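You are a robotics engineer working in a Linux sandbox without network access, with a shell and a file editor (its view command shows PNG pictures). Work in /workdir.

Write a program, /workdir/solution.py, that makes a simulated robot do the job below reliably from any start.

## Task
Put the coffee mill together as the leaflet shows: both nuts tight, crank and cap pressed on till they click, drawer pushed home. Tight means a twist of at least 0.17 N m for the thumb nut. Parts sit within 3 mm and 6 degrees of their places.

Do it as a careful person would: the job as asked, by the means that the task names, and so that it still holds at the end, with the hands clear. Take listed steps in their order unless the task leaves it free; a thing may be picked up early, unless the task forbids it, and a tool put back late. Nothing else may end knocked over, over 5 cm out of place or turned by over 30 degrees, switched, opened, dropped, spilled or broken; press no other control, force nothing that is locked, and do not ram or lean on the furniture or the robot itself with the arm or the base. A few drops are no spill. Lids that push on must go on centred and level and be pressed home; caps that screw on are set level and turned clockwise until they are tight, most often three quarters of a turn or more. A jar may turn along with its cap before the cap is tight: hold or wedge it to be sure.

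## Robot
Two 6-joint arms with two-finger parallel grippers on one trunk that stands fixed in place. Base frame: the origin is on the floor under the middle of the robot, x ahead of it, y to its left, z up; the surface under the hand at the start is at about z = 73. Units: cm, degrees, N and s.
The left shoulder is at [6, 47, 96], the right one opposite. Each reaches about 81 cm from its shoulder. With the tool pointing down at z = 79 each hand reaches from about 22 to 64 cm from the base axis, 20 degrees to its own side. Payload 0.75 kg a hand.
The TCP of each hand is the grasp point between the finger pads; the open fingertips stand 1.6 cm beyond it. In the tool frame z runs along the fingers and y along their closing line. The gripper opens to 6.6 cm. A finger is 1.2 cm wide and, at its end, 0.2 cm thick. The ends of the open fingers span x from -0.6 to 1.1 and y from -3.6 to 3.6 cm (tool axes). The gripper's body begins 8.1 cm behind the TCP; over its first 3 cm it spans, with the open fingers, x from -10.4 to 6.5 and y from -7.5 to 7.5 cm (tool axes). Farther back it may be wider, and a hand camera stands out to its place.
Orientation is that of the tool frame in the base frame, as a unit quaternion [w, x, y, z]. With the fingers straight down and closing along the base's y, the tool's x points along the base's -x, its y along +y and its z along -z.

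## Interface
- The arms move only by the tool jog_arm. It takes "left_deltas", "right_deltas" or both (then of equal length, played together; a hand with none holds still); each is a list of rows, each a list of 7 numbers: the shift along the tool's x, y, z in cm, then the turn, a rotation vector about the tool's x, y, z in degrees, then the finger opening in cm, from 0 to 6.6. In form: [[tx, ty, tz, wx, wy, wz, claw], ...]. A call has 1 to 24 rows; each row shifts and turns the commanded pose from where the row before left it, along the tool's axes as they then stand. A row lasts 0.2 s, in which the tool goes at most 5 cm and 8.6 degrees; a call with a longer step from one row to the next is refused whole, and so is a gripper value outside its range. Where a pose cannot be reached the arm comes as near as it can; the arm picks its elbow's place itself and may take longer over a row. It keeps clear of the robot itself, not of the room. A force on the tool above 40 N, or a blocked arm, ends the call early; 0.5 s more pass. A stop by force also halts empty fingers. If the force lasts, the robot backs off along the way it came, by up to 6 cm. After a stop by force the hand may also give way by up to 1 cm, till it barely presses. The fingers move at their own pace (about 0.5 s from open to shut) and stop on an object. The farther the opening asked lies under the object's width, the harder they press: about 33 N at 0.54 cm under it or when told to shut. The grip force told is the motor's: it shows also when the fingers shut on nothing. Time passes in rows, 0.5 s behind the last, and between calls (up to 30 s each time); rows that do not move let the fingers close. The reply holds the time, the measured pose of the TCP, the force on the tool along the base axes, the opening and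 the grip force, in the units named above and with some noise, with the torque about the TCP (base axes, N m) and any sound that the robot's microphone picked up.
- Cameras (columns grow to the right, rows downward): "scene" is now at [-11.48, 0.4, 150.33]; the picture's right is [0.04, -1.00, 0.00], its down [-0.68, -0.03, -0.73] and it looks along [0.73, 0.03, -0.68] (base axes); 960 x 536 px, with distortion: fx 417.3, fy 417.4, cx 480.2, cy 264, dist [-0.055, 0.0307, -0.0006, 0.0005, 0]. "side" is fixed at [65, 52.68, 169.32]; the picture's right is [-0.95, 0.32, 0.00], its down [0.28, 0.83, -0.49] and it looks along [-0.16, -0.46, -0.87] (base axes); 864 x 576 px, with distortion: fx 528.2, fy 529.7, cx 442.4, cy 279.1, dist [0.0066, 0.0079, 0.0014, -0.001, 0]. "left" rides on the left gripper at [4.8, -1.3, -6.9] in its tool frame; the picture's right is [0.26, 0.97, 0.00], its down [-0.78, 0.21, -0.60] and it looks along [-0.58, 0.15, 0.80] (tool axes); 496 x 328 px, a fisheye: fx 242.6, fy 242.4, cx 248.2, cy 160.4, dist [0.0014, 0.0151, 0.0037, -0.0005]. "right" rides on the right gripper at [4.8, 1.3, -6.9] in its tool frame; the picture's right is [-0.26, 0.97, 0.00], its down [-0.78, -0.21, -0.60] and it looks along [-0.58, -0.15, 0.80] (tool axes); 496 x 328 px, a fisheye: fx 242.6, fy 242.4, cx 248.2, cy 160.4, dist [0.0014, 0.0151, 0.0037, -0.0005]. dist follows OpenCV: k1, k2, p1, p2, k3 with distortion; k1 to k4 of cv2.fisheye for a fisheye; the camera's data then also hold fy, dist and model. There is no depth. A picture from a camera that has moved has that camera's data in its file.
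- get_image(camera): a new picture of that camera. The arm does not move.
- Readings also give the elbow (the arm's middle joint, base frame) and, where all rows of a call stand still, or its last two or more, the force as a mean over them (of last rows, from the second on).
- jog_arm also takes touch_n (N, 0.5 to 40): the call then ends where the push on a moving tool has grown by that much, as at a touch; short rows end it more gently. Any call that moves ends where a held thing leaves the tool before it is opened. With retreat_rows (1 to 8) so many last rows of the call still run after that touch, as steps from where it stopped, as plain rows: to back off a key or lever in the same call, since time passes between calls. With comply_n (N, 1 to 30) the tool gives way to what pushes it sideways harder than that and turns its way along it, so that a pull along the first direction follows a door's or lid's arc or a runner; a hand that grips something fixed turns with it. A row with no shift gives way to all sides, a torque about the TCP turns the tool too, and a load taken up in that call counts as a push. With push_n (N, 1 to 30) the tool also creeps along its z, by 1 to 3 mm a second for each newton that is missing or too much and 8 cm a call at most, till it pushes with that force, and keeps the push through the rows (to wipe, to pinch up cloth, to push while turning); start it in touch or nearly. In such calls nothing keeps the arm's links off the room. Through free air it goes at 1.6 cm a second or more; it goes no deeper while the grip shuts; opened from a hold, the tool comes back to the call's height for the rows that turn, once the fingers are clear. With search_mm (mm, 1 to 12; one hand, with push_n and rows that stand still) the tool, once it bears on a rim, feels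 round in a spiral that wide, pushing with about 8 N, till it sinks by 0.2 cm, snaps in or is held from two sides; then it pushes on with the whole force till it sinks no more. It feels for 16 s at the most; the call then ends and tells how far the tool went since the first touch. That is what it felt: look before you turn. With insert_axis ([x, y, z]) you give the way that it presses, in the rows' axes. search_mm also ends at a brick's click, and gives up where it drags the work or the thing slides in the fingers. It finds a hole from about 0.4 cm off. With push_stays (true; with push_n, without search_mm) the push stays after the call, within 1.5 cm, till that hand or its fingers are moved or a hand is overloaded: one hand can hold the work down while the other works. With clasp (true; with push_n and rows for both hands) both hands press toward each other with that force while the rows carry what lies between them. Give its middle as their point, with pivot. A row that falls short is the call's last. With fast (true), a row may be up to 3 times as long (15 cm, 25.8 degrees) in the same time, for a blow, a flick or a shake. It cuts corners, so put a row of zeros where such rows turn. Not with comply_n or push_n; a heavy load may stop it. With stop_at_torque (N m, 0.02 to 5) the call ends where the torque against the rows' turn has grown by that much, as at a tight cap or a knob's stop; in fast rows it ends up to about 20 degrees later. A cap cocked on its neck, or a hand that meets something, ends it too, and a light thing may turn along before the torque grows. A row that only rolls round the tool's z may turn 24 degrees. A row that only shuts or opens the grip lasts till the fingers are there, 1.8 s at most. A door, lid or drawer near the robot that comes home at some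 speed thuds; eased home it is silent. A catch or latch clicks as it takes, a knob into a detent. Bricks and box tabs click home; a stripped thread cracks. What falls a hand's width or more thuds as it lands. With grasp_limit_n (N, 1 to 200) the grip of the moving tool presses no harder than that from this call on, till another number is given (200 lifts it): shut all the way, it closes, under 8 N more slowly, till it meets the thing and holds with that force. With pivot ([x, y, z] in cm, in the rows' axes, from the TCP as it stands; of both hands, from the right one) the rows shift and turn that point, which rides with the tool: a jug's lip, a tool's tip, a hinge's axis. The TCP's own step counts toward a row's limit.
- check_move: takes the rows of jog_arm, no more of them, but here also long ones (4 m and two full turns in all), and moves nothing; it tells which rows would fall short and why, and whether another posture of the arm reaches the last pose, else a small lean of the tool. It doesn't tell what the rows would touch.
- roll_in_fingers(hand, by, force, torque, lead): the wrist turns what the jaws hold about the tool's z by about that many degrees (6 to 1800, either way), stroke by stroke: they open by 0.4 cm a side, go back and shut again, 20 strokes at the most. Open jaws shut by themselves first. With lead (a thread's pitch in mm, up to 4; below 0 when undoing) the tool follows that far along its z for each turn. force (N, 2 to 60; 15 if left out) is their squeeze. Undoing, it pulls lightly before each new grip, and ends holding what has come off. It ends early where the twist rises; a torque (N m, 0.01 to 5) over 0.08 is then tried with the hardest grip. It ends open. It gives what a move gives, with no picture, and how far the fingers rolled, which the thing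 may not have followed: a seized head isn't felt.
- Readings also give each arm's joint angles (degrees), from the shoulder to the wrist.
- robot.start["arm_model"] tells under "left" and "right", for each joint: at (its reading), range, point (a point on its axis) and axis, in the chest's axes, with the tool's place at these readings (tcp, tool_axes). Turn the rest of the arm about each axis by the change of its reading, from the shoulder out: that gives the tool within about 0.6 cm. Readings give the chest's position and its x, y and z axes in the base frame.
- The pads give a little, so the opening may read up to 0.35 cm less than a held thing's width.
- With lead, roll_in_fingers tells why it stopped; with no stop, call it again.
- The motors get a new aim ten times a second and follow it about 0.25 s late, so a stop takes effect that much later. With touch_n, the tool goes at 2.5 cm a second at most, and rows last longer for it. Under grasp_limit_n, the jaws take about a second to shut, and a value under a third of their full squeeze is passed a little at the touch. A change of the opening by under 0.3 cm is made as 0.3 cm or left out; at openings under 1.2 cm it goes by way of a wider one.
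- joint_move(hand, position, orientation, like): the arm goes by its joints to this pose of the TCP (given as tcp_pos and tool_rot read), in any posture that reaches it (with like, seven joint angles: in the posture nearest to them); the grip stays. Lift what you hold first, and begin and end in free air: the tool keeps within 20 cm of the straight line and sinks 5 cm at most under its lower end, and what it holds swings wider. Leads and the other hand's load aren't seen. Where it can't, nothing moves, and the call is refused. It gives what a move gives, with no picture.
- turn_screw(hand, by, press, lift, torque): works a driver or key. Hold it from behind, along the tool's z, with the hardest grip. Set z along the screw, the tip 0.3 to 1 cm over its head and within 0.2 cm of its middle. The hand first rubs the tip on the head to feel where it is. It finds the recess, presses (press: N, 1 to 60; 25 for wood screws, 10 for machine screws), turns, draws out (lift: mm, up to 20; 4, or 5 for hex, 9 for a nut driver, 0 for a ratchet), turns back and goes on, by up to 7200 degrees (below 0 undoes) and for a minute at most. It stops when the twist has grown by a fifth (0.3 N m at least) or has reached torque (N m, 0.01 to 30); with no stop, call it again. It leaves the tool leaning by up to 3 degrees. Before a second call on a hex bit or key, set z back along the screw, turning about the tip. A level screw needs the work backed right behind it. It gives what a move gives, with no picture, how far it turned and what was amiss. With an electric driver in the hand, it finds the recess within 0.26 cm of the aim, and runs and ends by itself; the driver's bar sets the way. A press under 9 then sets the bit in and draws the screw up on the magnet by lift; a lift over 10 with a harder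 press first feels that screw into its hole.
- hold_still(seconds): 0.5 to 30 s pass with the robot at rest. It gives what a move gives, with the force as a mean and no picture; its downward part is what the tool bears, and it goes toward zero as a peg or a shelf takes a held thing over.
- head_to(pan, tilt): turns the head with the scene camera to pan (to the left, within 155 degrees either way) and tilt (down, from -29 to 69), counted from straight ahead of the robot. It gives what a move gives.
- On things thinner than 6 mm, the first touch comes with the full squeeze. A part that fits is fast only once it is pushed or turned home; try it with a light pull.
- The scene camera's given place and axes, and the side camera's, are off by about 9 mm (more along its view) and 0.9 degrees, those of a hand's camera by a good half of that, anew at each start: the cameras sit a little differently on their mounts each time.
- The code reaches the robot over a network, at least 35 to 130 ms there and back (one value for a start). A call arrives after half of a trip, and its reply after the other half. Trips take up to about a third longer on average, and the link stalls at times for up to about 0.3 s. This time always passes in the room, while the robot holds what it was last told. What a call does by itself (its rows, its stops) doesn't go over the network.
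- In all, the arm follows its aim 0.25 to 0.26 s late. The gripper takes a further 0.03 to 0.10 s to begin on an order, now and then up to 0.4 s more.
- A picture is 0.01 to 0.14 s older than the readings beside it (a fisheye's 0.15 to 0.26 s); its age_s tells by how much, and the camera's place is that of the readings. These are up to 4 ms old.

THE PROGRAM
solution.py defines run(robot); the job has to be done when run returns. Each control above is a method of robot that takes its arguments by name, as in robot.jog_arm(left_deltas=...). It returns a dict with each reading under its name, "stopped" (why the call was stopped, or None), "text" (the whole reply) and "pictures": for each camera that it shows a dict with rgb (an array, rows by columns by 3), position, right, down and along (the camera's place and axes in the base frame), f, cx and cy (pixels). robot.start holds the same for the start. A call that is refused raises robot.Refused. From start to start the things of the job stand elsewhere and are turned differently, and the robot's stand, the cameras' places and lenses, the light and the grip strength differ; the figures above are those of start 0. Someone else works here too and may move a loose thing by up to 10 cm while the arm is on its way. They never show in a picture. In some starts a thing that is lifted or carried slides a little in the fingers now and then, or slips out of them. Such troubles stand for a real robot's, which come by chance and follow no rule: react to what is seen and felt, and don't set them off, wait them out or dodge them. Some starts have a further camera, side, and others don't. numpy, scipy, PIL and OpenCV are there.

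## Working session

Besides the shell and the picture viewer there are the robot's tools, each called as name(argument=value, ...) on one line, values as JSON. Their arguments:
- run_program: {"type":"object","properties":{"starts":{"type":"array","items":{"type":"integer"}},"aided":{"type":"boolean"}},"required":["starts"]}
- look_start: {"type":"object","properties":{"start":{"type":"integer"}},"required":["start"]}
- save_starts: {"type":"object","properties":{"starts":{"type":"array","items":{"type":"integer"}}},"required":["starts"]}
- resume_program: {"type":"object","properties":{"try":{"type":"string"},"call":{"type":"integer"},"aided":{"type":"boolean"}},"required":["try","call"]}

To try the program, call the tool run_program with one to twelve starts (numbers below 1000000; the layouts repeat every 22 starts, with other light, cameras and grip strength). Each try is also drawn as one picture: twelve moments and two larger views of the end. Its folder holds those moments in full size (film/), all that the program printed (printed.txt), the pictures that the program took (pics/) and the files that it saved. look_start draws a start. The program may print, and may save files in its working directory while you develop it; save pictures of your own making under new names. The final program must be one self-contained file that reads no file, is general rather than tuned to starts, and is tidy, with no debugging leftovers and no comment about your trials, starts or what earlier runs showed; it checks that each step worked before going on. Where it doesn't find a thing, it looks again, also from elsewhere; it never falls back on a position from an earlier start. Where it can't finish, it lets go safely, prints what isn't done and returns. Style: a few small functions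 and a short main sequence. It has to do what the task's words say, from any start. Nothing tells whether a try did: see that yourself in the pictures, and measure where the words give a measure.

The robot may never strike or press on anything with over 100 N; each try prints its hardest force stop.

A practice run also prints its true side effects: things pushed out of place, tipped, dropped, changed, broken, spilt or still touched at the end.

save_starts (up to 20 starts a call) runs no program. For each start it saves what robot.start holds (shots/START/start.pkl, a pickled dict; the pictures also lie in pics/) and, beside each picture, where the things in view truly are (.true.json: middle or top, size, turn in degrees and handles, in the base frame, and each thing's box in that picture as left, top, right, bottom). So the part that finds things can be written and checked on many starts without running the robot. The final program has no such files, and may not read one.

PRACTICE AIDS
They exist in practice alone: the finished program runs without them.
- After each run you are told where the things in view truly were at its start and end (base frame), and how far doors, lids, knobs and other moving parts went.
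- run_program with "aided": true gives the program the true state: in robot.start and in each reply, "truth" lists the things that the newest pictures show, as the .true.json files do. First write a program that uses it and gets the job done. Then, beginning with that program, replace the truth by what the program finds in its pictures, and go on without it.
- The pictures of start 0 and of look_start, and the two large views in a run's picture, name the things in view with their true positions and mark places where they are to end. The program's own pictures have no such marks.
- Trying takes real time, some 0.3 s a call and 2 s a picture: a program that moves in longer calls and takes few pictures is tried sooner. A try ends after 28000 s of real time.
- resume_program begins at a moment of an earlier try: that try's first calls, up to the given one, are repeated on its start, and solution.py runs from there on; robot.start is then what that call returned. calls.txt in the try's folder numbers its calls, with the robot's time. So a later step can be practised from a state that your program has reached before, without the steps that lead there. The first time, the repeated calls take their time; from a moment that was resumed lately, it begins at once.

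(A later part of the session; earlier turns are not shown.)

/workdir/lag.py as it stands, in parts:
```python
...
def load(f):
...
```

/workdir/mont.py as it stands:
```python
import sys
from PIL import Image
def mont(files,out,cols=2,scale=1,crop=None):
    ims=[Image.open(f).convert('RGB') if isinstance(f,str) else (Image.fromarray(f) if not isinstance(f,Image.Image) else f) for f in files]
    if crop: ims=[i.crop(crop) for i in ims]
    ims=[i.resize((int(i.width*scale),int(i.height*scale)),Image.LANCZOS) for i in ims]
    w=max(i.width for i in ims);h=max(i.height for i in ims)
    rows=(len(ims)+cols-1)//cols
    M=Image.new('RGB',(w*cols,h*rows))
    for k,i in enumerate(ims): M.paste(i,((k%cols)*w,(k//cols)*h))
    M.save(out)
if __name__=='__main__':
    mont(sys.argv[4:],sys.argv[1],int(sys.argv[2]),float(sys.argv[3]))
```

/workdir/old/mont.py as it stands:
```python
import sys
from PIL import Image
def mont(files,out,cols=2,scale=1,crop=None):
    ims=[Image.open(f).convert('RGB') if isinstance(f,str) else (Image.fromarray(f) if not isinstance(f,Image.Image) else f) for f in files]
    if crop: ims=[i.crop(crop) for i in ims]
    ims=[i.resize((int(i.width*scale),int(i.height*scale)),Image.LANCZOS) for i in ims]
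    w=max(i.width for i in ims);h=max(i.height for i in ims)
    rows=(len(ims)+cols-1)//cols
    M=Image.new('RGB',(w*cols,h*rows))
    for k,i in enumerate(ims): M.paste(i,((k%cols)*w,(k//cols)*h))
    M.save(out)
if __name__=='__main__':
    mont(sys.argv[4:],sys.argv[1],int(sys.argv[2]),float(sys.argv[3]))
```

```bash
cd /workdir; grep -v "jog\|followed\|study" runs/022_start6/log.txt | cut -c1-215 | sed -n '/CHECKPOINT 2 /,$p' | grep -v "eased True [0-3] " | head -120
```

```text
 182  155 CHECKPOINT 2 call 182
 191  163   locate bean hopper sup 0.68 [ 57.31 -14.29  74.87] tilt 0.8@-161 yaw -6.7 err [-0.04 -0.08  0.14] true tilt 0 [array([ 0.05, -0.03,  0.01,  0.11,  0.06, -0.08]), array([-0.05,  0.03, -0.01, -0.13, -0.07,
 191  163 > pick right bean hopper tilt 42 az 82 v depth 0.90
 206  172 > insert 
 208  177 > pass_gate 10
 214  184   measure bean hopper off [-0.03  0.13 10.89 -0.12  0.38  0.29] sup 0.63 box 0.40 moved [-0.    0.01  0.05] hand [ 0.01  0.07 -0.01] mill [ 0.03 -0.09 -0.09] true [0.1, 0.1, 21.1, 1] est [-0.01  0.14 21.19
 218  186   measure bean hopper off [ 0.11 -0.17  9.99 -0.47  0.48 -0.27] sup 0.62 box 0.42 moved [-0.    0.01  0.04] hand [ 0.04  0.01 -0.05] mill [-0.03 -0.07  0.01] true [0.1, -0.2, 20.2, 1] est [ 0.13 -0.15 20.2
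 223  188   measure bean hopper off [-0.12 -0.19  9.2  -0.44  0.13  0.06] sup 0.63 box 0.43 moved [0.   0.01 0.09] hand [ 0.06 -0.03 -0.09] mill [-0.07 -0.04 -0.01] true [-0.2, -0.1, 19.4, 1] est [-0.11 -0.17 19.5 ]
 223  189 > pass_gate 2.27
 230  194   measure bean hopper off [ 0.07  0.15  3.36 -0.36  0.07 -0.44] sup 0.61 box 0.49 moved [ 0.  -0.   0.1] hand [0.   0.05 0.  ] mill [-0.07 -0.11  0.18] true [0.0, 0.1, 13.5, 0] est [ 0.07  0.17 13.66]
 235  198   measure bean hopper off [-0.07 -0.14  2.46 -0.17  0.03  0.26] sup 0.59 box 0.48 moved [-0.   -0.   -0.02] hand [-0.03  0.07 -0.  ] mill [-0.02 -0.16  0.17] true [0.0, -0.2, 12.6, 0] est [-0.07 -0.13 12.7
 240  201   eased True 5 [ 0.08  0.14 -0.69] left [ 0.06 -0.02  0.07 -0.18 -0.15  0.01]
 242  202   measure bean hopper off [-0.09 -0.04  1.66 -0.06 -0.03 -0.1 ] sup 0.55 box 0.47 moved [-0.01  0.01 -0.01] hand [-0.03  0.07  0.01] mill [ 0.02 -0.16  0.44] true [0.0, -0.1, 11.8, 0] est [-0.09 -0.04 11.9
 249  207   eased False 7 [ 0.08  0.05 -1.96] left [-0.12 -0.14 -0.46 -0.39  0.44 -0.16]
 251  209   measure bean hopper off [ 0.02  0.06  0.12 -0.14  0.07  0.19] sup 0.58 box 0.50 moved [-0.    0.    0.07] hand [-0.02  0.06 -0.01] mill [ 0.05 -0.17  0.53] true [0.1, 0.0, 10.3, 0] est [ 0.03  0.07 10.42
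 251  209 > release 
 253  210 CHECKPOINT 3 call 253
 263  218   locate thumb nut sup 0.76 [ 64.59 -23.6   75.05] tilt 1.8@172 yaw 34.9 err [-0.13 -0.06  0.29] true tilt 0 [array([ 0.02, -0.05, -0.02, -0.01,  0.04, -0.01]), array([-0.02,  0.05,  0.02,  0.01, -0.04,  0
 263  218 > pick right thumb nut tilt 50 az -13 v depth 0.90
 276  225   eased True 5 [-0.12  0.04 -1.13] left [-0.06 -0.04 -0.05 -0.02  0.02 -0.03]
 279  227 > insert 
 282  232 > pass_gate 1.42
 287  238   measure thumb nut off [-0.1  -0.04  2.67 -0.7   0.24  0.4 ] sup 0.62 box 0.44 moved [-0.01  0.02 -0.03] hand [ 0.09  0.04 -0.06] mill [ 0.09 -0.21  0.09] true [-4.5, 4.3, 11.2, 0] est [-4.54  4.41 11.35]
 292  240   eased True 5 [ 0.12  0.06 -0.9 ] left [ 0.08 -0.02  0.21  0.15 -0.34  0.19]
 294  241   measure thumb nut off [-0.07 -0.03  1.55  0.09  0.15 -0.16] sup 0.63 box 0.47 moved [-0.01  0.02 -0.12] hand [0.12 0.01 0.01] mill [ 0.05 -0.19  0.11] true [-4.5, 4.3, 10.1, 0] est [-4.51  4.41 10.24]
 302  248   eased True 8 [ 0.09  0.03 -0.63] left [-0.01 -0.04  0.02  0.09 -0.03  0.07]
 304  249   measure thumb nut off [-0.1   0.01  0.82 -0.57 -0.33 -0.19] sup 0.60 box 0.49 moved [ 0.01 -0.01  0.03] hand [ 0.09 -0.   -0.07] mill [ 0.02 -0.22  0.38] true [-4.5, 4.3, 9.4, 0] est [-4.54  4.46  9.5 ]
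 307  252   eased False 3 [ 0.11 -0.01 -1.12] left [-0.02 -0.12 -1.15  0.03  0.49  0.04]
 309  254   measure thumb nut off [ 0.02  0.02  0.81 -0.67 -0.5   0.46] sup 0.61 box 0.49 moved [-0.03  0.04 -0.05] hand [ 0.08  0.   -0.04] mill [ 0.05 -0.18 -0.04] true [-4.4, 4.4, 9.4, 0] est [-4.43  4.46  9.49]
 309  254 > release 
 311  257 CHECKPOINT 3.5 call 311
 311  257 swing left 16 5.6545902927302425 tilt 32.075287999325504 [array([-53.51,  52.93,  52.69,  35.89,  62.6 , -73.44]), array([-43.66,  41.31,  75.02,  -1.94,  31.37,  12.19]), array([-35.51,  53.41,  51.73, -2
 312  258 > hold_down 
 320  264   eased False 3 [-0.15  0.09 -1.49] left [-0.06 -0.08 -1.06 -0.22  0.07  0.46]
 326  281   nut height 0.82 sup 0.75 true [51.1, 4.9, 83.9] 72.0 0 box [55.5, 0.5, 79.1] -90.0 mill [-0.08 -0.09  0.48]
 330  303 stroke 0 err [-0.05 -0.18  0.16] [-0.39 -0.19  0.05] gap 2.38 M [0.03, -0.25, 0.14] F [-8.6  5.7  0. ] None
 338  341 stroke 1 err [-0.03 -0.07 -0.02] [-0.4  -0.22 -0.11] gap 2.41 M [-0.09, -0.16, 0.09] F [-7.1  4.9 -0.5] None
 346  376 stroke 2 err [ 0.03 -0.01  0.03] [-0.42 -0.2  -0.05] gap 2.41 M [-0.05, -0.35, 0.16] F [-8.6  6.4  0.9] None
 350  389   nut height 0.72 sup 0.71 true [51.1, 5.0, 83.8] 99.0 0 box [55.5, 0.6, 79.1] -90.0 mill [-0.05 -0.04  0.68]
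 356  414 stroke 3 err [0.07 0.12 0.02] [-0.39 -0.21 -0.01] gap 2.38 M [-0.14, -0.19, 0.13] F [-10.6   7.    0. ] None
 364  446 stroke 4 err [-0.07 -0.02 -0.05] [-0.39 -0.15 -0.01] gap 2.41 M [-0.15, -0.23, 0.13] F [-9.3  5.4  0.3] None
 372  479 stroke 5 err [-0.07 -0.06  0.03] [-0.36 -0.09  0.01] gap 2.41 M [-0.21, -0.23, 0.16] F [-10.3   6.7  -0.2] None
 376  491   nut height 0.63 sup 0.76 true [51.1, 5.0, 83.7] 128.0 0 box [55.6, 0.6, 79.1] -90.0 mill [-0.    0.03  0.95]
 381  510 stroke 6 err [-0.03 -0.09 -0.01] [-0.36 -0.16 -0.01] gap 2.38 M [-0.13, -0.22, 0.12] F [-8.7  4.4  0.1] None
 389  545 stroke 7 err [-0.08 -0.02 -0.06] [-0.36 -0.06 -0.09] gap 2.39 M [-0.09, -0.25, 0.13] F [-11.2   7.4   1. ] None
 396  575 stroke 8 err [ 0.01  0.02 -0.06] [-0.41 -0.15 -0.02] gap 2.41 M [0.03, -0.27, 0.15] F [-11.7   8.8   0.7] None
 400  586   nut height 0.53 sup 0.76 true [51.1, 5.0, 83.6] 158.0 0 box [55.6, 0.7, 79.1] -90.0 mill [0.05 0.08 1.39]
 406  610 stroke 9 err [-0.05 -0.1   0.05] [-0.36 -0.19  0.03] gap 2.38 M [0.04, -0.25, 0.16] F [-5.6  3.6 -0.9] None
 414  642 stroke 10 err [-0.06  0.09 -0.01] [-0.34 -0.07 -0.02] gap 2.38 M [-0.12, -0.26, 0.18] F [-10.4   8.3   0.6] None
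 421  658   eased True 4 [-0.   -0.11 -0.34] left [ 0.06  0.11  0.01 -0.    0.22  0.27]
 424  673 stroke 11 err [0.06 0.11 0.01] [-0.36 -0.23  0.01] gap 2.41 M [0.01, -0.25, 0.16] F [-9.6  6.4  0.1] None
 428  686   nut height 0.45 sup 0.77 true [51.2, 5.0, 83.5] 179.0 0 box [55.6, 0.7, 79.1] -90.0 mill [0.06 0.1  1.03]
 433  708 stroke 12 err [ 0.01 -0.01  0.06] [-0.32 -0.05  0.04] gap 2.41 M [-0.04, -0.33, 0.13] F [-8.8  5.3  0.6] None
 440  754 stroke 13 err [-0.05 -0.08 -0.05] [-0.33 -0.05 -0.02] gap 2.38 M [-0.07, -0.39, 0.16] F [-9.9  6.8  0.2] None
 448  793 stroke 14 err [ 0.04  0.09 -0.03] [-0.33 -0.1  -0.02] gap 2.39 M [0.02, -0.31, 0.15] F [-11.1   8.2   1.4] None
 452  809   nut height 0.36 sup 0.80 true [51.2, 5.0, 83.4] -151.0 0 box [55.6, 0.7, 79.1] -89.0 mill [0.05 0.07 0.98]
 457  835 stroke 15 err [-0.05 -0.02 -0.04] [-0.34 -0.04  0.02] gap 2.43 M [-0.12, -0.22, 0.13] F [-10.1   6.7   0.8] None
 466  881 stroke 16 err [-0.08  0.08  0.05] [-0.35 -0.07  0.04] gap 2.38 M [-0.01, -0.31, 0.14] F [-10.3   7.7   0.9] None
 474  920 stroke 17 err [-0.04  0.02 -0.06] [-0.31 -0.1  -0.03] gap 2.38 M [-0.06, -0.2, 0.11] F [-9.3  5.9  0.2] None
 478  938   nut height 0.27 sup 0.80 true [51.1, 5.0, 83.3] -124.0 0 box [55.6, 0.7, 79.1] -89.0 mill [0.03 0.06 0.92]
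 482  944   eased True 4 [-0.05 -0.06 -0.36] left [-0.08 -0.03  0.08 -0.22 -0.06  0.21]
 485  966 stroke 18 err [-0.08 -0.03  0.08] [-0.35 -0.2   0.19] gap 2.43 M [-0.02, -0.28, 0.13] F [-9.2  4.3 -0.1] None
 494 1004 stroke 19 err [-0.07  0.02 -0.08] [-0.38 -0.17 -0.04] gap 2.38 M [-0.23, -0.07, 0.29] F [-11.5   8.2   1.3] None
 501 1034 stroke 20 err [-0.11  0.   -0.07] [-0.36 -0.16 -0.09] gap 2.38 M [-0.07, -0.27, 0.23] F [-10.1   5.9   1.2] None
 505 1045   nut height 0.23 sup 0.78 true [51.1, 5.0, 83.3] 49.0 0 box [55.6, 0.7, 79.1] -89.0 mill [0.03 0.07 0.84]
 510 1063 stroke 21 err [-0.03  0.1   0.02] [-0.43 -0.44  0.  ] gap 2.38 M [-0.01, -0.31, 0.16] F [-9.4  6.9 -0.1] None
 517 1096 stroke 22 err [-0.02 -0.1  -0.08] [-0.43 -0.42  0.02] gap 2.38 M [0.01, -0.13, 0.12] F [-9.   7.4  1.2] None
 526 1129 stroke 23 err [-0.05  0.01 -0.  ] [-0.41 -0.43  0.02] gap 2.39 M [-0.12, -0.2, 0.23] F [-11.8   8.4   1.3] None
 530 1142   nut height 0.23 sup 0.79 true [51.2, 5.0, 83.3] 45.0 0 box [55.6, 0.7, 79.1] -90.0 mill [0.02 0.07 0.82]
 534 1164 stroke 24 err [-0.08 -0.01 -0.02] [-0.41 -0.23 -0.03] gap 2.39 M [-0.15, -0.15, 0.24] F [-10.    8.2  -0.5] None
 542 1196 stroke 25 err [-0.04 -0.13  0.05] [-0.41 -0.43  0.01] gap 2.39 M [-0.05, -0.29, 0.2] F [-10.7   8.1   0.9] None
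 549 1226 stroke 26 err [ 0.03 -0.04 -0.07] [-0.41 -0.31 -0.  ] gap 2.41 M [-0.01, -0.21, 0.22] F [-10.6   8.1   0.7] None
 553 1238   nut height 0.23 sup 0.80 true [51.2, 5.1, 83.3] 40.0 0 box [55.6, 0.7, 79.1] -90.0 mill [0.06 0.04 0.86]
 558 1255 stroke 27 err [-0.   -0.05  0.04] [-0.34 -0.25 -0.01] gap 2.41 M [-0.06, -0.03, 0.15] F [-7.5  5.4  1.4] None
 566 1288 stroke 28 err [-0.03 -0.02 -0.07] [-0.34 -0.15 -0.08] gap 2.41 M [-0.09, -0.21, 0.25] F [-10.9   7.8   1.5] None
 574 1314 stroke 29 err [-0.02 -0.1  -0.01] [-0.37 -0.35 -0.05] gap 2.41 M [-0.17, -0.19, 0.23] F [-11.3   8.9   0.8] None
 578 1325   nut height 0.23 sup 0.80 true [51.2, 5.1, 83.3] 38.0 0 box [55.6, 0.7, 79.1] -90.0 mill [0.06 0.08 0.88]
 584 1346 stroke 30 err [0.03 0.01 0.04] [-0.38 -0.34  0.03] gap 2.41 M [-0.04, -0.13, 0.21] F [-10.    8.    1.3] None
 592 1378 stroke 31 err [-0.01 -0.09 -0.08] [-0.37 -0.15 -0.13] gap 2.41 M [-0.18, -0.19, 0.25] F [-10.8   7.3   0.5] None
 601 1404 stroke 32 err [0.01 0.1  0.  ] [-0.37 -0.2  -0.03] gap 2.41 M [0.0, -0.18, 0.25] F [-9.1  5.8  0.6] None
 605 1416   nut height 0.24 sup 0.80 true [51.2, 5.1, 83.3] 36.0 0 box [55.6, 0.7, 79.1] -90.0 mill [0.1  0.09 0.82]
 609 1431 stroke 33 err [-0.   -0.01 -0.02] [-0.29 -0.25 -0.04] gap 2.41 M [-0.02, -0.24, 0.23] F [-10.4   7.6  -0.6] None
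 617 1461 stroke 34 err [ 0.01 -0.04 -0.04] [-0.31 -0.25 -0.04] gap 2.41 M [-0.08, -0.18, 0.24] F [-9.7  7.7  0.6] None
 624 1474   eased True 4 [ 0.03  0.05 -0.32] left [ 0.05  0.01  0.01 -0.17 -0.11  0.25]
 627 1494 stroke 35 err [0.05 0.01 0.01] [-0.34 -0.42 -0.01] gap 2.41 M [-0.02, -0.28, 0.25] F [-10.8   7.6   0.2] None
 631 1505   nut height 0.24 sup 0.80 true [51.2, 5.1, 83.3] 34.0 0 box [55.6, 0.7, 79.1] -90.0 mill [0.08 0.09 0.65]
 636 1526 stroke 36 err [-0.   -0.03 -0.02] [-0.34 -0.14 -0.12] gap 2.41 M [-0.05, -0.23, 0.31] F [-11.1   7.7   1.4] None
 645 1554 stroke 37 err [ 0.02 -0.07 -0.08] [-0.35 -0.18 -0.08] gap 2.41 M [-0.08, -0.18, 0.27] F [-10.6   7.2   1. ] None
 653 1584 stroke 38 err [-0.02 -0.14  0.  ] [-0.37 -0.26 -0.03] gap 2.41 M [-0.22, -0.15, 0.32] F [-11.3   8.8  -0.1] None
 657 1598   nut height 0.24 sup 0.81 true [51.2, 5.1, 83.3] 33.0 0 box [55.6, 0.7, 79.1] -90.0 mill [0.11 0.13 0.77]
 661 1602   eased True 4 [-0.01 -0.01 -0.38] left [ 0.02 -0.    0.05  0.1  -0.03  0.36]
 664 1622 stroke 39 err [ 0.02 -0.    0.05] [-0.36 -0.35  0.01] gap 2.41 M [-0.16, -0.19, 0.29] F [-10.5   7.4   0.5] None
 672 1636   eased True 5 [ 0.08 -0.09 -0.26] left [ 0.03 -0.    0.05 -0.33  0.02  0.15]
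 675 1654 stroke 40 err [ 0.03 -0.    0.05] [-0.36 -0.35  0.04] gap 2.41 M [-0.02, -0.29, 0.25] F [-10.8   9.    0.8] None
 684 1679 stroke 41 err [0.01 0.08 0.04] [-0.36 -0.4   0.01] gap 2.41 M [0.0, -0.22, 0.28] F [-9.4  6.2  1.5] None
 688 1689   nut height 0.24 sup 0.78 true [51.2, 5.1, 83.3] 32.0 0 box [55.6, 0.7, 79.1] -90.0 mill [0.12 0.08 0.56]
 692 1692   eased True 4 [ 0.09 -0.08 -0.42] left [ 0.04 -0.01  0.03 -0.07 -0.05 -0.04]
 695 1705 stroke 42 err [ 0.04 -0.01  0.03] [-0.33 -0.32 -0.03] gap 2.41 M [-0.02, -0.28, 0.25] F [-10.2   6.5   0.3] None
 703 1729 stroke 43 err [ 0.03 -0.03  0.02] [-0.31 -0.25 -0.05] gap 2.41 M [0.01, -0.17, 0.24] F [-10.6   7.1   0.4] None
 710 1741   eased True 4 [-0.01 -0.03 -0.3 ] left [ 0.02  0.07  0.02 -0.27  0.04  0.28]
 713 1757 stroke 44 err [0.02 0.07 0.02] [-0.33 -0.24 -0.01] gap 2.39 M [0.15, 0.06, 0.12] F [ 2.1 -1.1  2.8] None
 717 1766   nut height 0.24 sup 0.78 true [51.2, 5.1, 83.3] 30.0 0 box [55.6, 0.7, 79.1] -90.0 mill [0.12 0.08 0.56]
 719 1769 CHECKPOINT 4 call 719
 729 1778   locate thumb nut sup 0.83 [ 48.8  -26.51  74.96] tilt 1.0@-143 yaw -137.2 err [-0.09 -0.01  0.22] true tilt 0 [array([ 0.03, -0.01, -0.01,  0.04,  0.  , -0.  ]), array([-0.03,  0.01,  0.01, -0.04,  0.  ,
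 730 1778 > pick right thumb nut tilt 48 az -40 v depth 0.90
 744 1786 > insert 
 744 1786 Traceback (most recent call last):
  File "solution.py", line 1386, in run
    finish(bench, arm, *insert(bench, arm, kind.seats[i]))
                        ~~~~~~^^^^^^^^^^^^^^^^^^^^^^^^^^^
  File "solution.py", line 1277, in g
    return f(*a, **k)
  File "solution.py", line 1122, in insert
    hand = hand_for(bench, arm, bench.mill.world() @ seat, seating_shifts(kind))
  File "solution.py", line 1036, in hand_for
    raise Trouble(f"the {part.kind.name} sits badly in the fingers")
<run_path>.Trouble: the thumb nut sits badly in the fingers
```

```bash
cd /workdir; cat runs/022_start6/printed.txt | cut -c1-600 | head; python3 -c "
import pickle
D=pickle.load(open('runs/022_start6/ck_4.pkl','rb'))
for k in ('thumb nut','bean hopper','mill box'): print(D['truth'][k])
"; sed -n '/stroke 18 /,/stroke 20 /p' runs/022_start6/log.txt | cut -c1-200; grep -A12 "> hold_down" runs/022_start6/log.txt | cut -c1-260|tail -5; tail -22 runs/022_start6/log.txt | head -12| cut -c1-200; ls runs/022_start6/o_07* runs/022_start6/o_05*
```

```text
ne 1036, in hand_for
    raise Trouble(f"the {part.kind.name} sits badly in the fingers")
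<run_path>.Trouble: the thumb nut sits badly in the fingers

[{'name': 'thumb nut', 'centre': [49.5, -26.2, 75.3], 'size': [2.4, 2.4, 1.6], 'yaw': -137.0, 'tilt': 0, 'foot_top_z': [74.5, 76.1]}, {'name': 'thumb nut', 'centre': [51.2, 5.1, 83.3], 'size': [2.4, 2.4, 1.6], 'yaw': 30.0, 'tilt': 0, 'foot_top_z': [82.5, 84.1]}]
[{'name': 'bean hopper', 'centre': [55.7, 0.7, 84.8], 'size': [14.6, 5.7, 5.4], 'yaw': -45.0, 'tilt': 0, 'foot_top_z': [82.1, 87.5]}]
[{'name': 'mill box', 'centre': [55.6, 0.7, 79.1], 'size': [12.8, 12.8, 9.3], 'yaw': -90.0, 'tilt': 0, 'foot_top_z': [74.5, 83.8]}]
 485  966 stroke 18 err [-0.08 -0.03  0.08] [-0.35 -0.2   0.19] gap 2.43 M [-0.02, -0.28, 0.13] F [-9.2  4.3 -0.1] None
 486  968    jog l 2 claw 3.6  pos [50.69, 4.93, 84.01] F [-11.1, 6.7, 0.7] M [-0.01, -0.24, 0.11] gap 3.64 0.1 
 487  977    jog l 24 claw 3.6  pos [50.55, 4.06, 85.18] F [-7.5, 9.2, 0.5] M [-0.23, -0.08, -0.05] gap 3.64 0.1 
 488  983    jog l 11 claw 3.6  pos [50.77, 3.91, 85.6] F [-7.5, 11.5, 1.6] M [-0.21, -0.01, -0.12] gap 3.64 0.0 
 488  983   followed left q [-53.  49.  58.  35.  57. -68.] miss [ 0.    0.    0.06 -0.05  0.06  0.06] [-0.03  0.04 -0.05]
 489  984    jog l 1 claw 3.6  pos [50.81, 3.98, 85.5] F [-7.4, 12.0, 1.8] M [-0.22, 0.01, -0.12] gap 3.64 0.1 
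 490  986    jog l 1 claw 3.6  pos [50.87, 3.97, 85.36] F [-8.5, 12.5, 0.6] M [-0.22, -0.01, -0.13] gap 3.64 0.0 
 491  987    jog l 1 claw 3.6  pos [50.86, 3.96, 85.36] F [-7.1, 11.0, 0.9] M [-0.24, -0.03, -0.1] gap 3.64 0.1 
 491  987   eased True 3 [-0.02 -0.04 -0.35] left [-0.07  0.02 -0.08  0.09  0.09  0.76]
 492  990    jog l 2 claw 0.0 {'grasp_limit_n': 15} pos [50.89, 4.01, 85.33] F [1.4, -2.5, 3.9] M [0.14, 0.21, 0.18] gap 2.39 16.0 
 493  999    jog l 24 claw 0.0 {'stop_at_torque': 0.3} pos [50.61, 4.46, 84.74] F [-8.0, 7.1, -0.8] M [-0.03, -0.28, 0.1] gap 2.38 15.4 
 494 1004    jog l 16 claw 0.0 {'stop_at_torque': 0.3} pos [50.87, 4.92, 84.17] F [-11.5, 8.2, 1.3] M [-0.23, -0.07, 0.29] gap 2.38 15.3 
 494 1004   followed left q [-35.  53.  52. -28.  63.  78.] miss [-0.23 -0.24  0.64 -0.46 -0.05  1.45] [-0.38 -0.17 -0.04]
 494 1004 stroke 19 err [-0.07  0.02 -0.08] [-0.38 -0.17 -0.04] gap 2.38 M [-0.23, -0.07, 0.29] F [-11.5   8.2   1.3] None
 495 1006    jog l 2 claw 3.6  pos [50.85, 4.89, 84.18] F [-7.1, 5.1, 1.3] M [0.02, -0.25, 0.07] gap 3.56 0.1 
 496 1012    jog l 24 claw 3.6  pos [50.28, 3.9, 85.18] F [-7.3, 8.4, 0.4] M [-0.23, -0.08, -0.02] gap 3.56 0.0 
 497 1015    jog l 11 claw 3.6  pos [50.9, 3.93, 85.59] F [-6.7, 11.1, 0.4] M [-0.21, -0.03, -0.12] gap 3.56 0.0 
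 497 1015   followed left q [-53.  50.  57.  35.  58. -68.] miss [-0.1  -0.49  1.07  0.28 -0.74 -0.46] [-0.16  0.03 -0.04]
 498 1016    jog l 1 claw 3.6  pos [50.88, 3.92, 85.34] F [-8.1, 11.3, 1.7] M [-0.19, -0.02, -0.11] gap 3.56 0.1 
 498 1016   eased True 1 [-0.14 -0.04 -0.34] left [-0.11  0.   -0.07 -0.08  0.29  3.96]
 499 1018    jog l 2 claw 0.0 {'grasp_limit_n': 15} pos [50.92, 4.01, 85.37] F [-3.9, 3.1, 4.0] M [0.03, 0.2, 0.14] gap 2.41 12.4 
 500 1026    jog l 24 claw 0.0 {'stop_at_torque': 0.3} pos [50.56, 4.57, 84.73] F [-7.8, 7.0, 0.2] M [-0.04, -0.22, 0.13] gap 2.41 16.7 
 501 1034    jog l 16 claw 0.0 {'stop_at_torque': 0.3} pos [50.84, 4.91, 84.22] F [-10.1, 5.9, 1.2] M [-0.07, -0.27, 0.23] gap 2.38 15.0 
 501 1034   followed left q [-35.  52.  53. -28.  63.  79.] miss [-0.21 -0.02  0.27 -0.38  0.24  0.92] [-0.36 -0.16 -0.09]
 501 1034 stroke 20 err [-0.11  0.   -0.07] [-0.36 -0.16 -0.09] gap 2.38 M [-0.07, -0.27, 0.23] F [-10.1   5.9   1.2] None
 317  262    jog r 6 claw 0.0  pos [53.6, -6.35, 83.34] F [2.2, 0.2, 3.6] M [0.04, 0.04, 0.21] gap 0.0 25.2 
 317  262   followed right q [30. 46. 82. 84. 35.  0.] miss [ 0.19 -0.17  0.29  0.19 -0.22  0.12] [-0.15  0.09  0.01]
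 318  262    jog r 1 claw 0.0  pos [53.43, -6.23, 82.92] F [2.2, 0.2, 3.4] M [0.04, 0.06, 0.17] gap 0.0 25.8 
 319  263    jog r 1 claw 0.0  pos [53.48, -6.22, 82.87] F [2.3, -0.1, 6.0] M [0.12, 0.03, 0.2] gap 0.0 25.6 
 320  264    jog r 1 claw 0.0  pos [53.49, -6.2, 82.89] F [-0.3, -0.4, 6.9] M [0.08, 0.06, 0.16] gap 0.0 25.3 
 738 1782    jog r 5 claw 3.8  pos [48.74, -25.32, 76.81] F [-5.3, -3.8, 5.1] M [-0.07, 0.01, -0.16] gap 3.8 0.1 
 738 1782   followed right q [ 44.  43.  98. -64.  53. 130.] miss [ 0.15 -0.37  0.15  0.46  0.25 -0.51] [-0.16  0.03  0.2 ]
 740 1783    jog r 1 claw 3.8  pos [48.68, -25.33, 76.36] F [-5.4, -5.7, 4.4] M [-0.13, -0.05, -0.18] gap 3.8 0.1 
 741 1783    jog r 1 claw 3.8  pos [48.65, -25.34, 75.97] F [-4.3, -4.7, 4.8] M [-0.09, 0.05, -0.16] gap 3.8 0.1 
 741 1783   eased True 2 [-0.11 -0.   -0.82] left [-0.09  0.06 -0.03 -0.13 -0.07 -0.04]
 742 1784    jog r 2 claw 0.0 {'grasp_limit_n': 200} pos [48.68, -25.32, 75.9] F [-5.0, -5.5, 4.6] M [0.13, 0.07, 0.12] gap 2.36 33.5 
 743 1785    jog r 8 claw 0.0  pos [48.72, -25.26, 79.39] F [7.1, 6.4, -7.9] M [0.13, -0.03, 0.22] gap 2.36 32.7 
 743 1785   followed right q [ 45.  40.  98. -62.  55. 126.] miss [-0.05 -0.9   0.44 -0.14 -0.06 -0.31] [ 0.04 -0.03  0.55]
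 744 1785   study thumb nut sup 0.55 moved [-0.05  0.01  0.04 -0.47 -0.24  0.52] gap 2.36
 744 1786 > insert 
 744 1786 Traceback (most recent call last):
  File "solution.py", line 1386, in run
runs/022_start6/o_0505_nut.jpg
runs/022_start6/o_0530_nut.jpg
runs/022_start6/o_0553_nut.jpg
runs/022_start6/o_0578_nut.jpg
runs/022_start6/o_0717_nut.jpg
runs/022_start6/o_0729_locate.jpg
runs/022_start6/o_0744_study.jpg
```

```bash
cd /workdir; grep -v "jog\|study" runs/022_start2/log.txt | cut -c1-215 | tail -19 | head -9; python3 mont.py v/a.png 3 1 $(ls runs/022_start2/pics/*left.png | tail -2) runs/022_start6/o_0717_nut.jpg
```

```text
 135  120   followed left q [-33.  34.  92.  16.  45. -41.] miss [-0.02 -0.05  0.03 -0.28  0.    0.32] [-0.06 -0.06  0.01]
 136  120   locate burr ring sup 0.76 [52.41 25.18 75.65] tilt 0.7@-170 yaw 73.6 err [-0.02 -0.03  0.51] true tilt 0 [array([-0.13, -0.08, -0.02,  0.02, -0.  , -0.06]), array([ 0.13,  0.08,  0.01, -0.01, -0.  ,  0.0
 136  121 > pick left burr ring tilt 49 az 37 v depth 0.90
 138  122   followed left q [-33.  28.  94.  16.  45. -41.] miss [ 0.05 -0.15  0.23 -0.11 -0.08  0.21] [-0.07  0.06  0.01]
 139  123   followed left q [ -43.   38.   92.   63.   56. -115.] miss [-0.03 -0.11  0.06 -0.12 -0.03  0.35] [-0.04 -0.02  0.04]
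 140  123   followed left q [ -43.   41.   91.   63.   56. -115.] miss [-0.07  0.05 -0.15 -0.2   0.19  0.05] [-0.03 -0.05  0.01]
 141  124   followed left q [ -43.   44.   91.   64.   55. -116.] miss [-0.08 -0.09  0.26  0.33 -0.09 -0.61] [-0.05 -0.01  0.01]
 142  124 Traceback (most recent call last):
  File "solution.py", line 1385, in run
```

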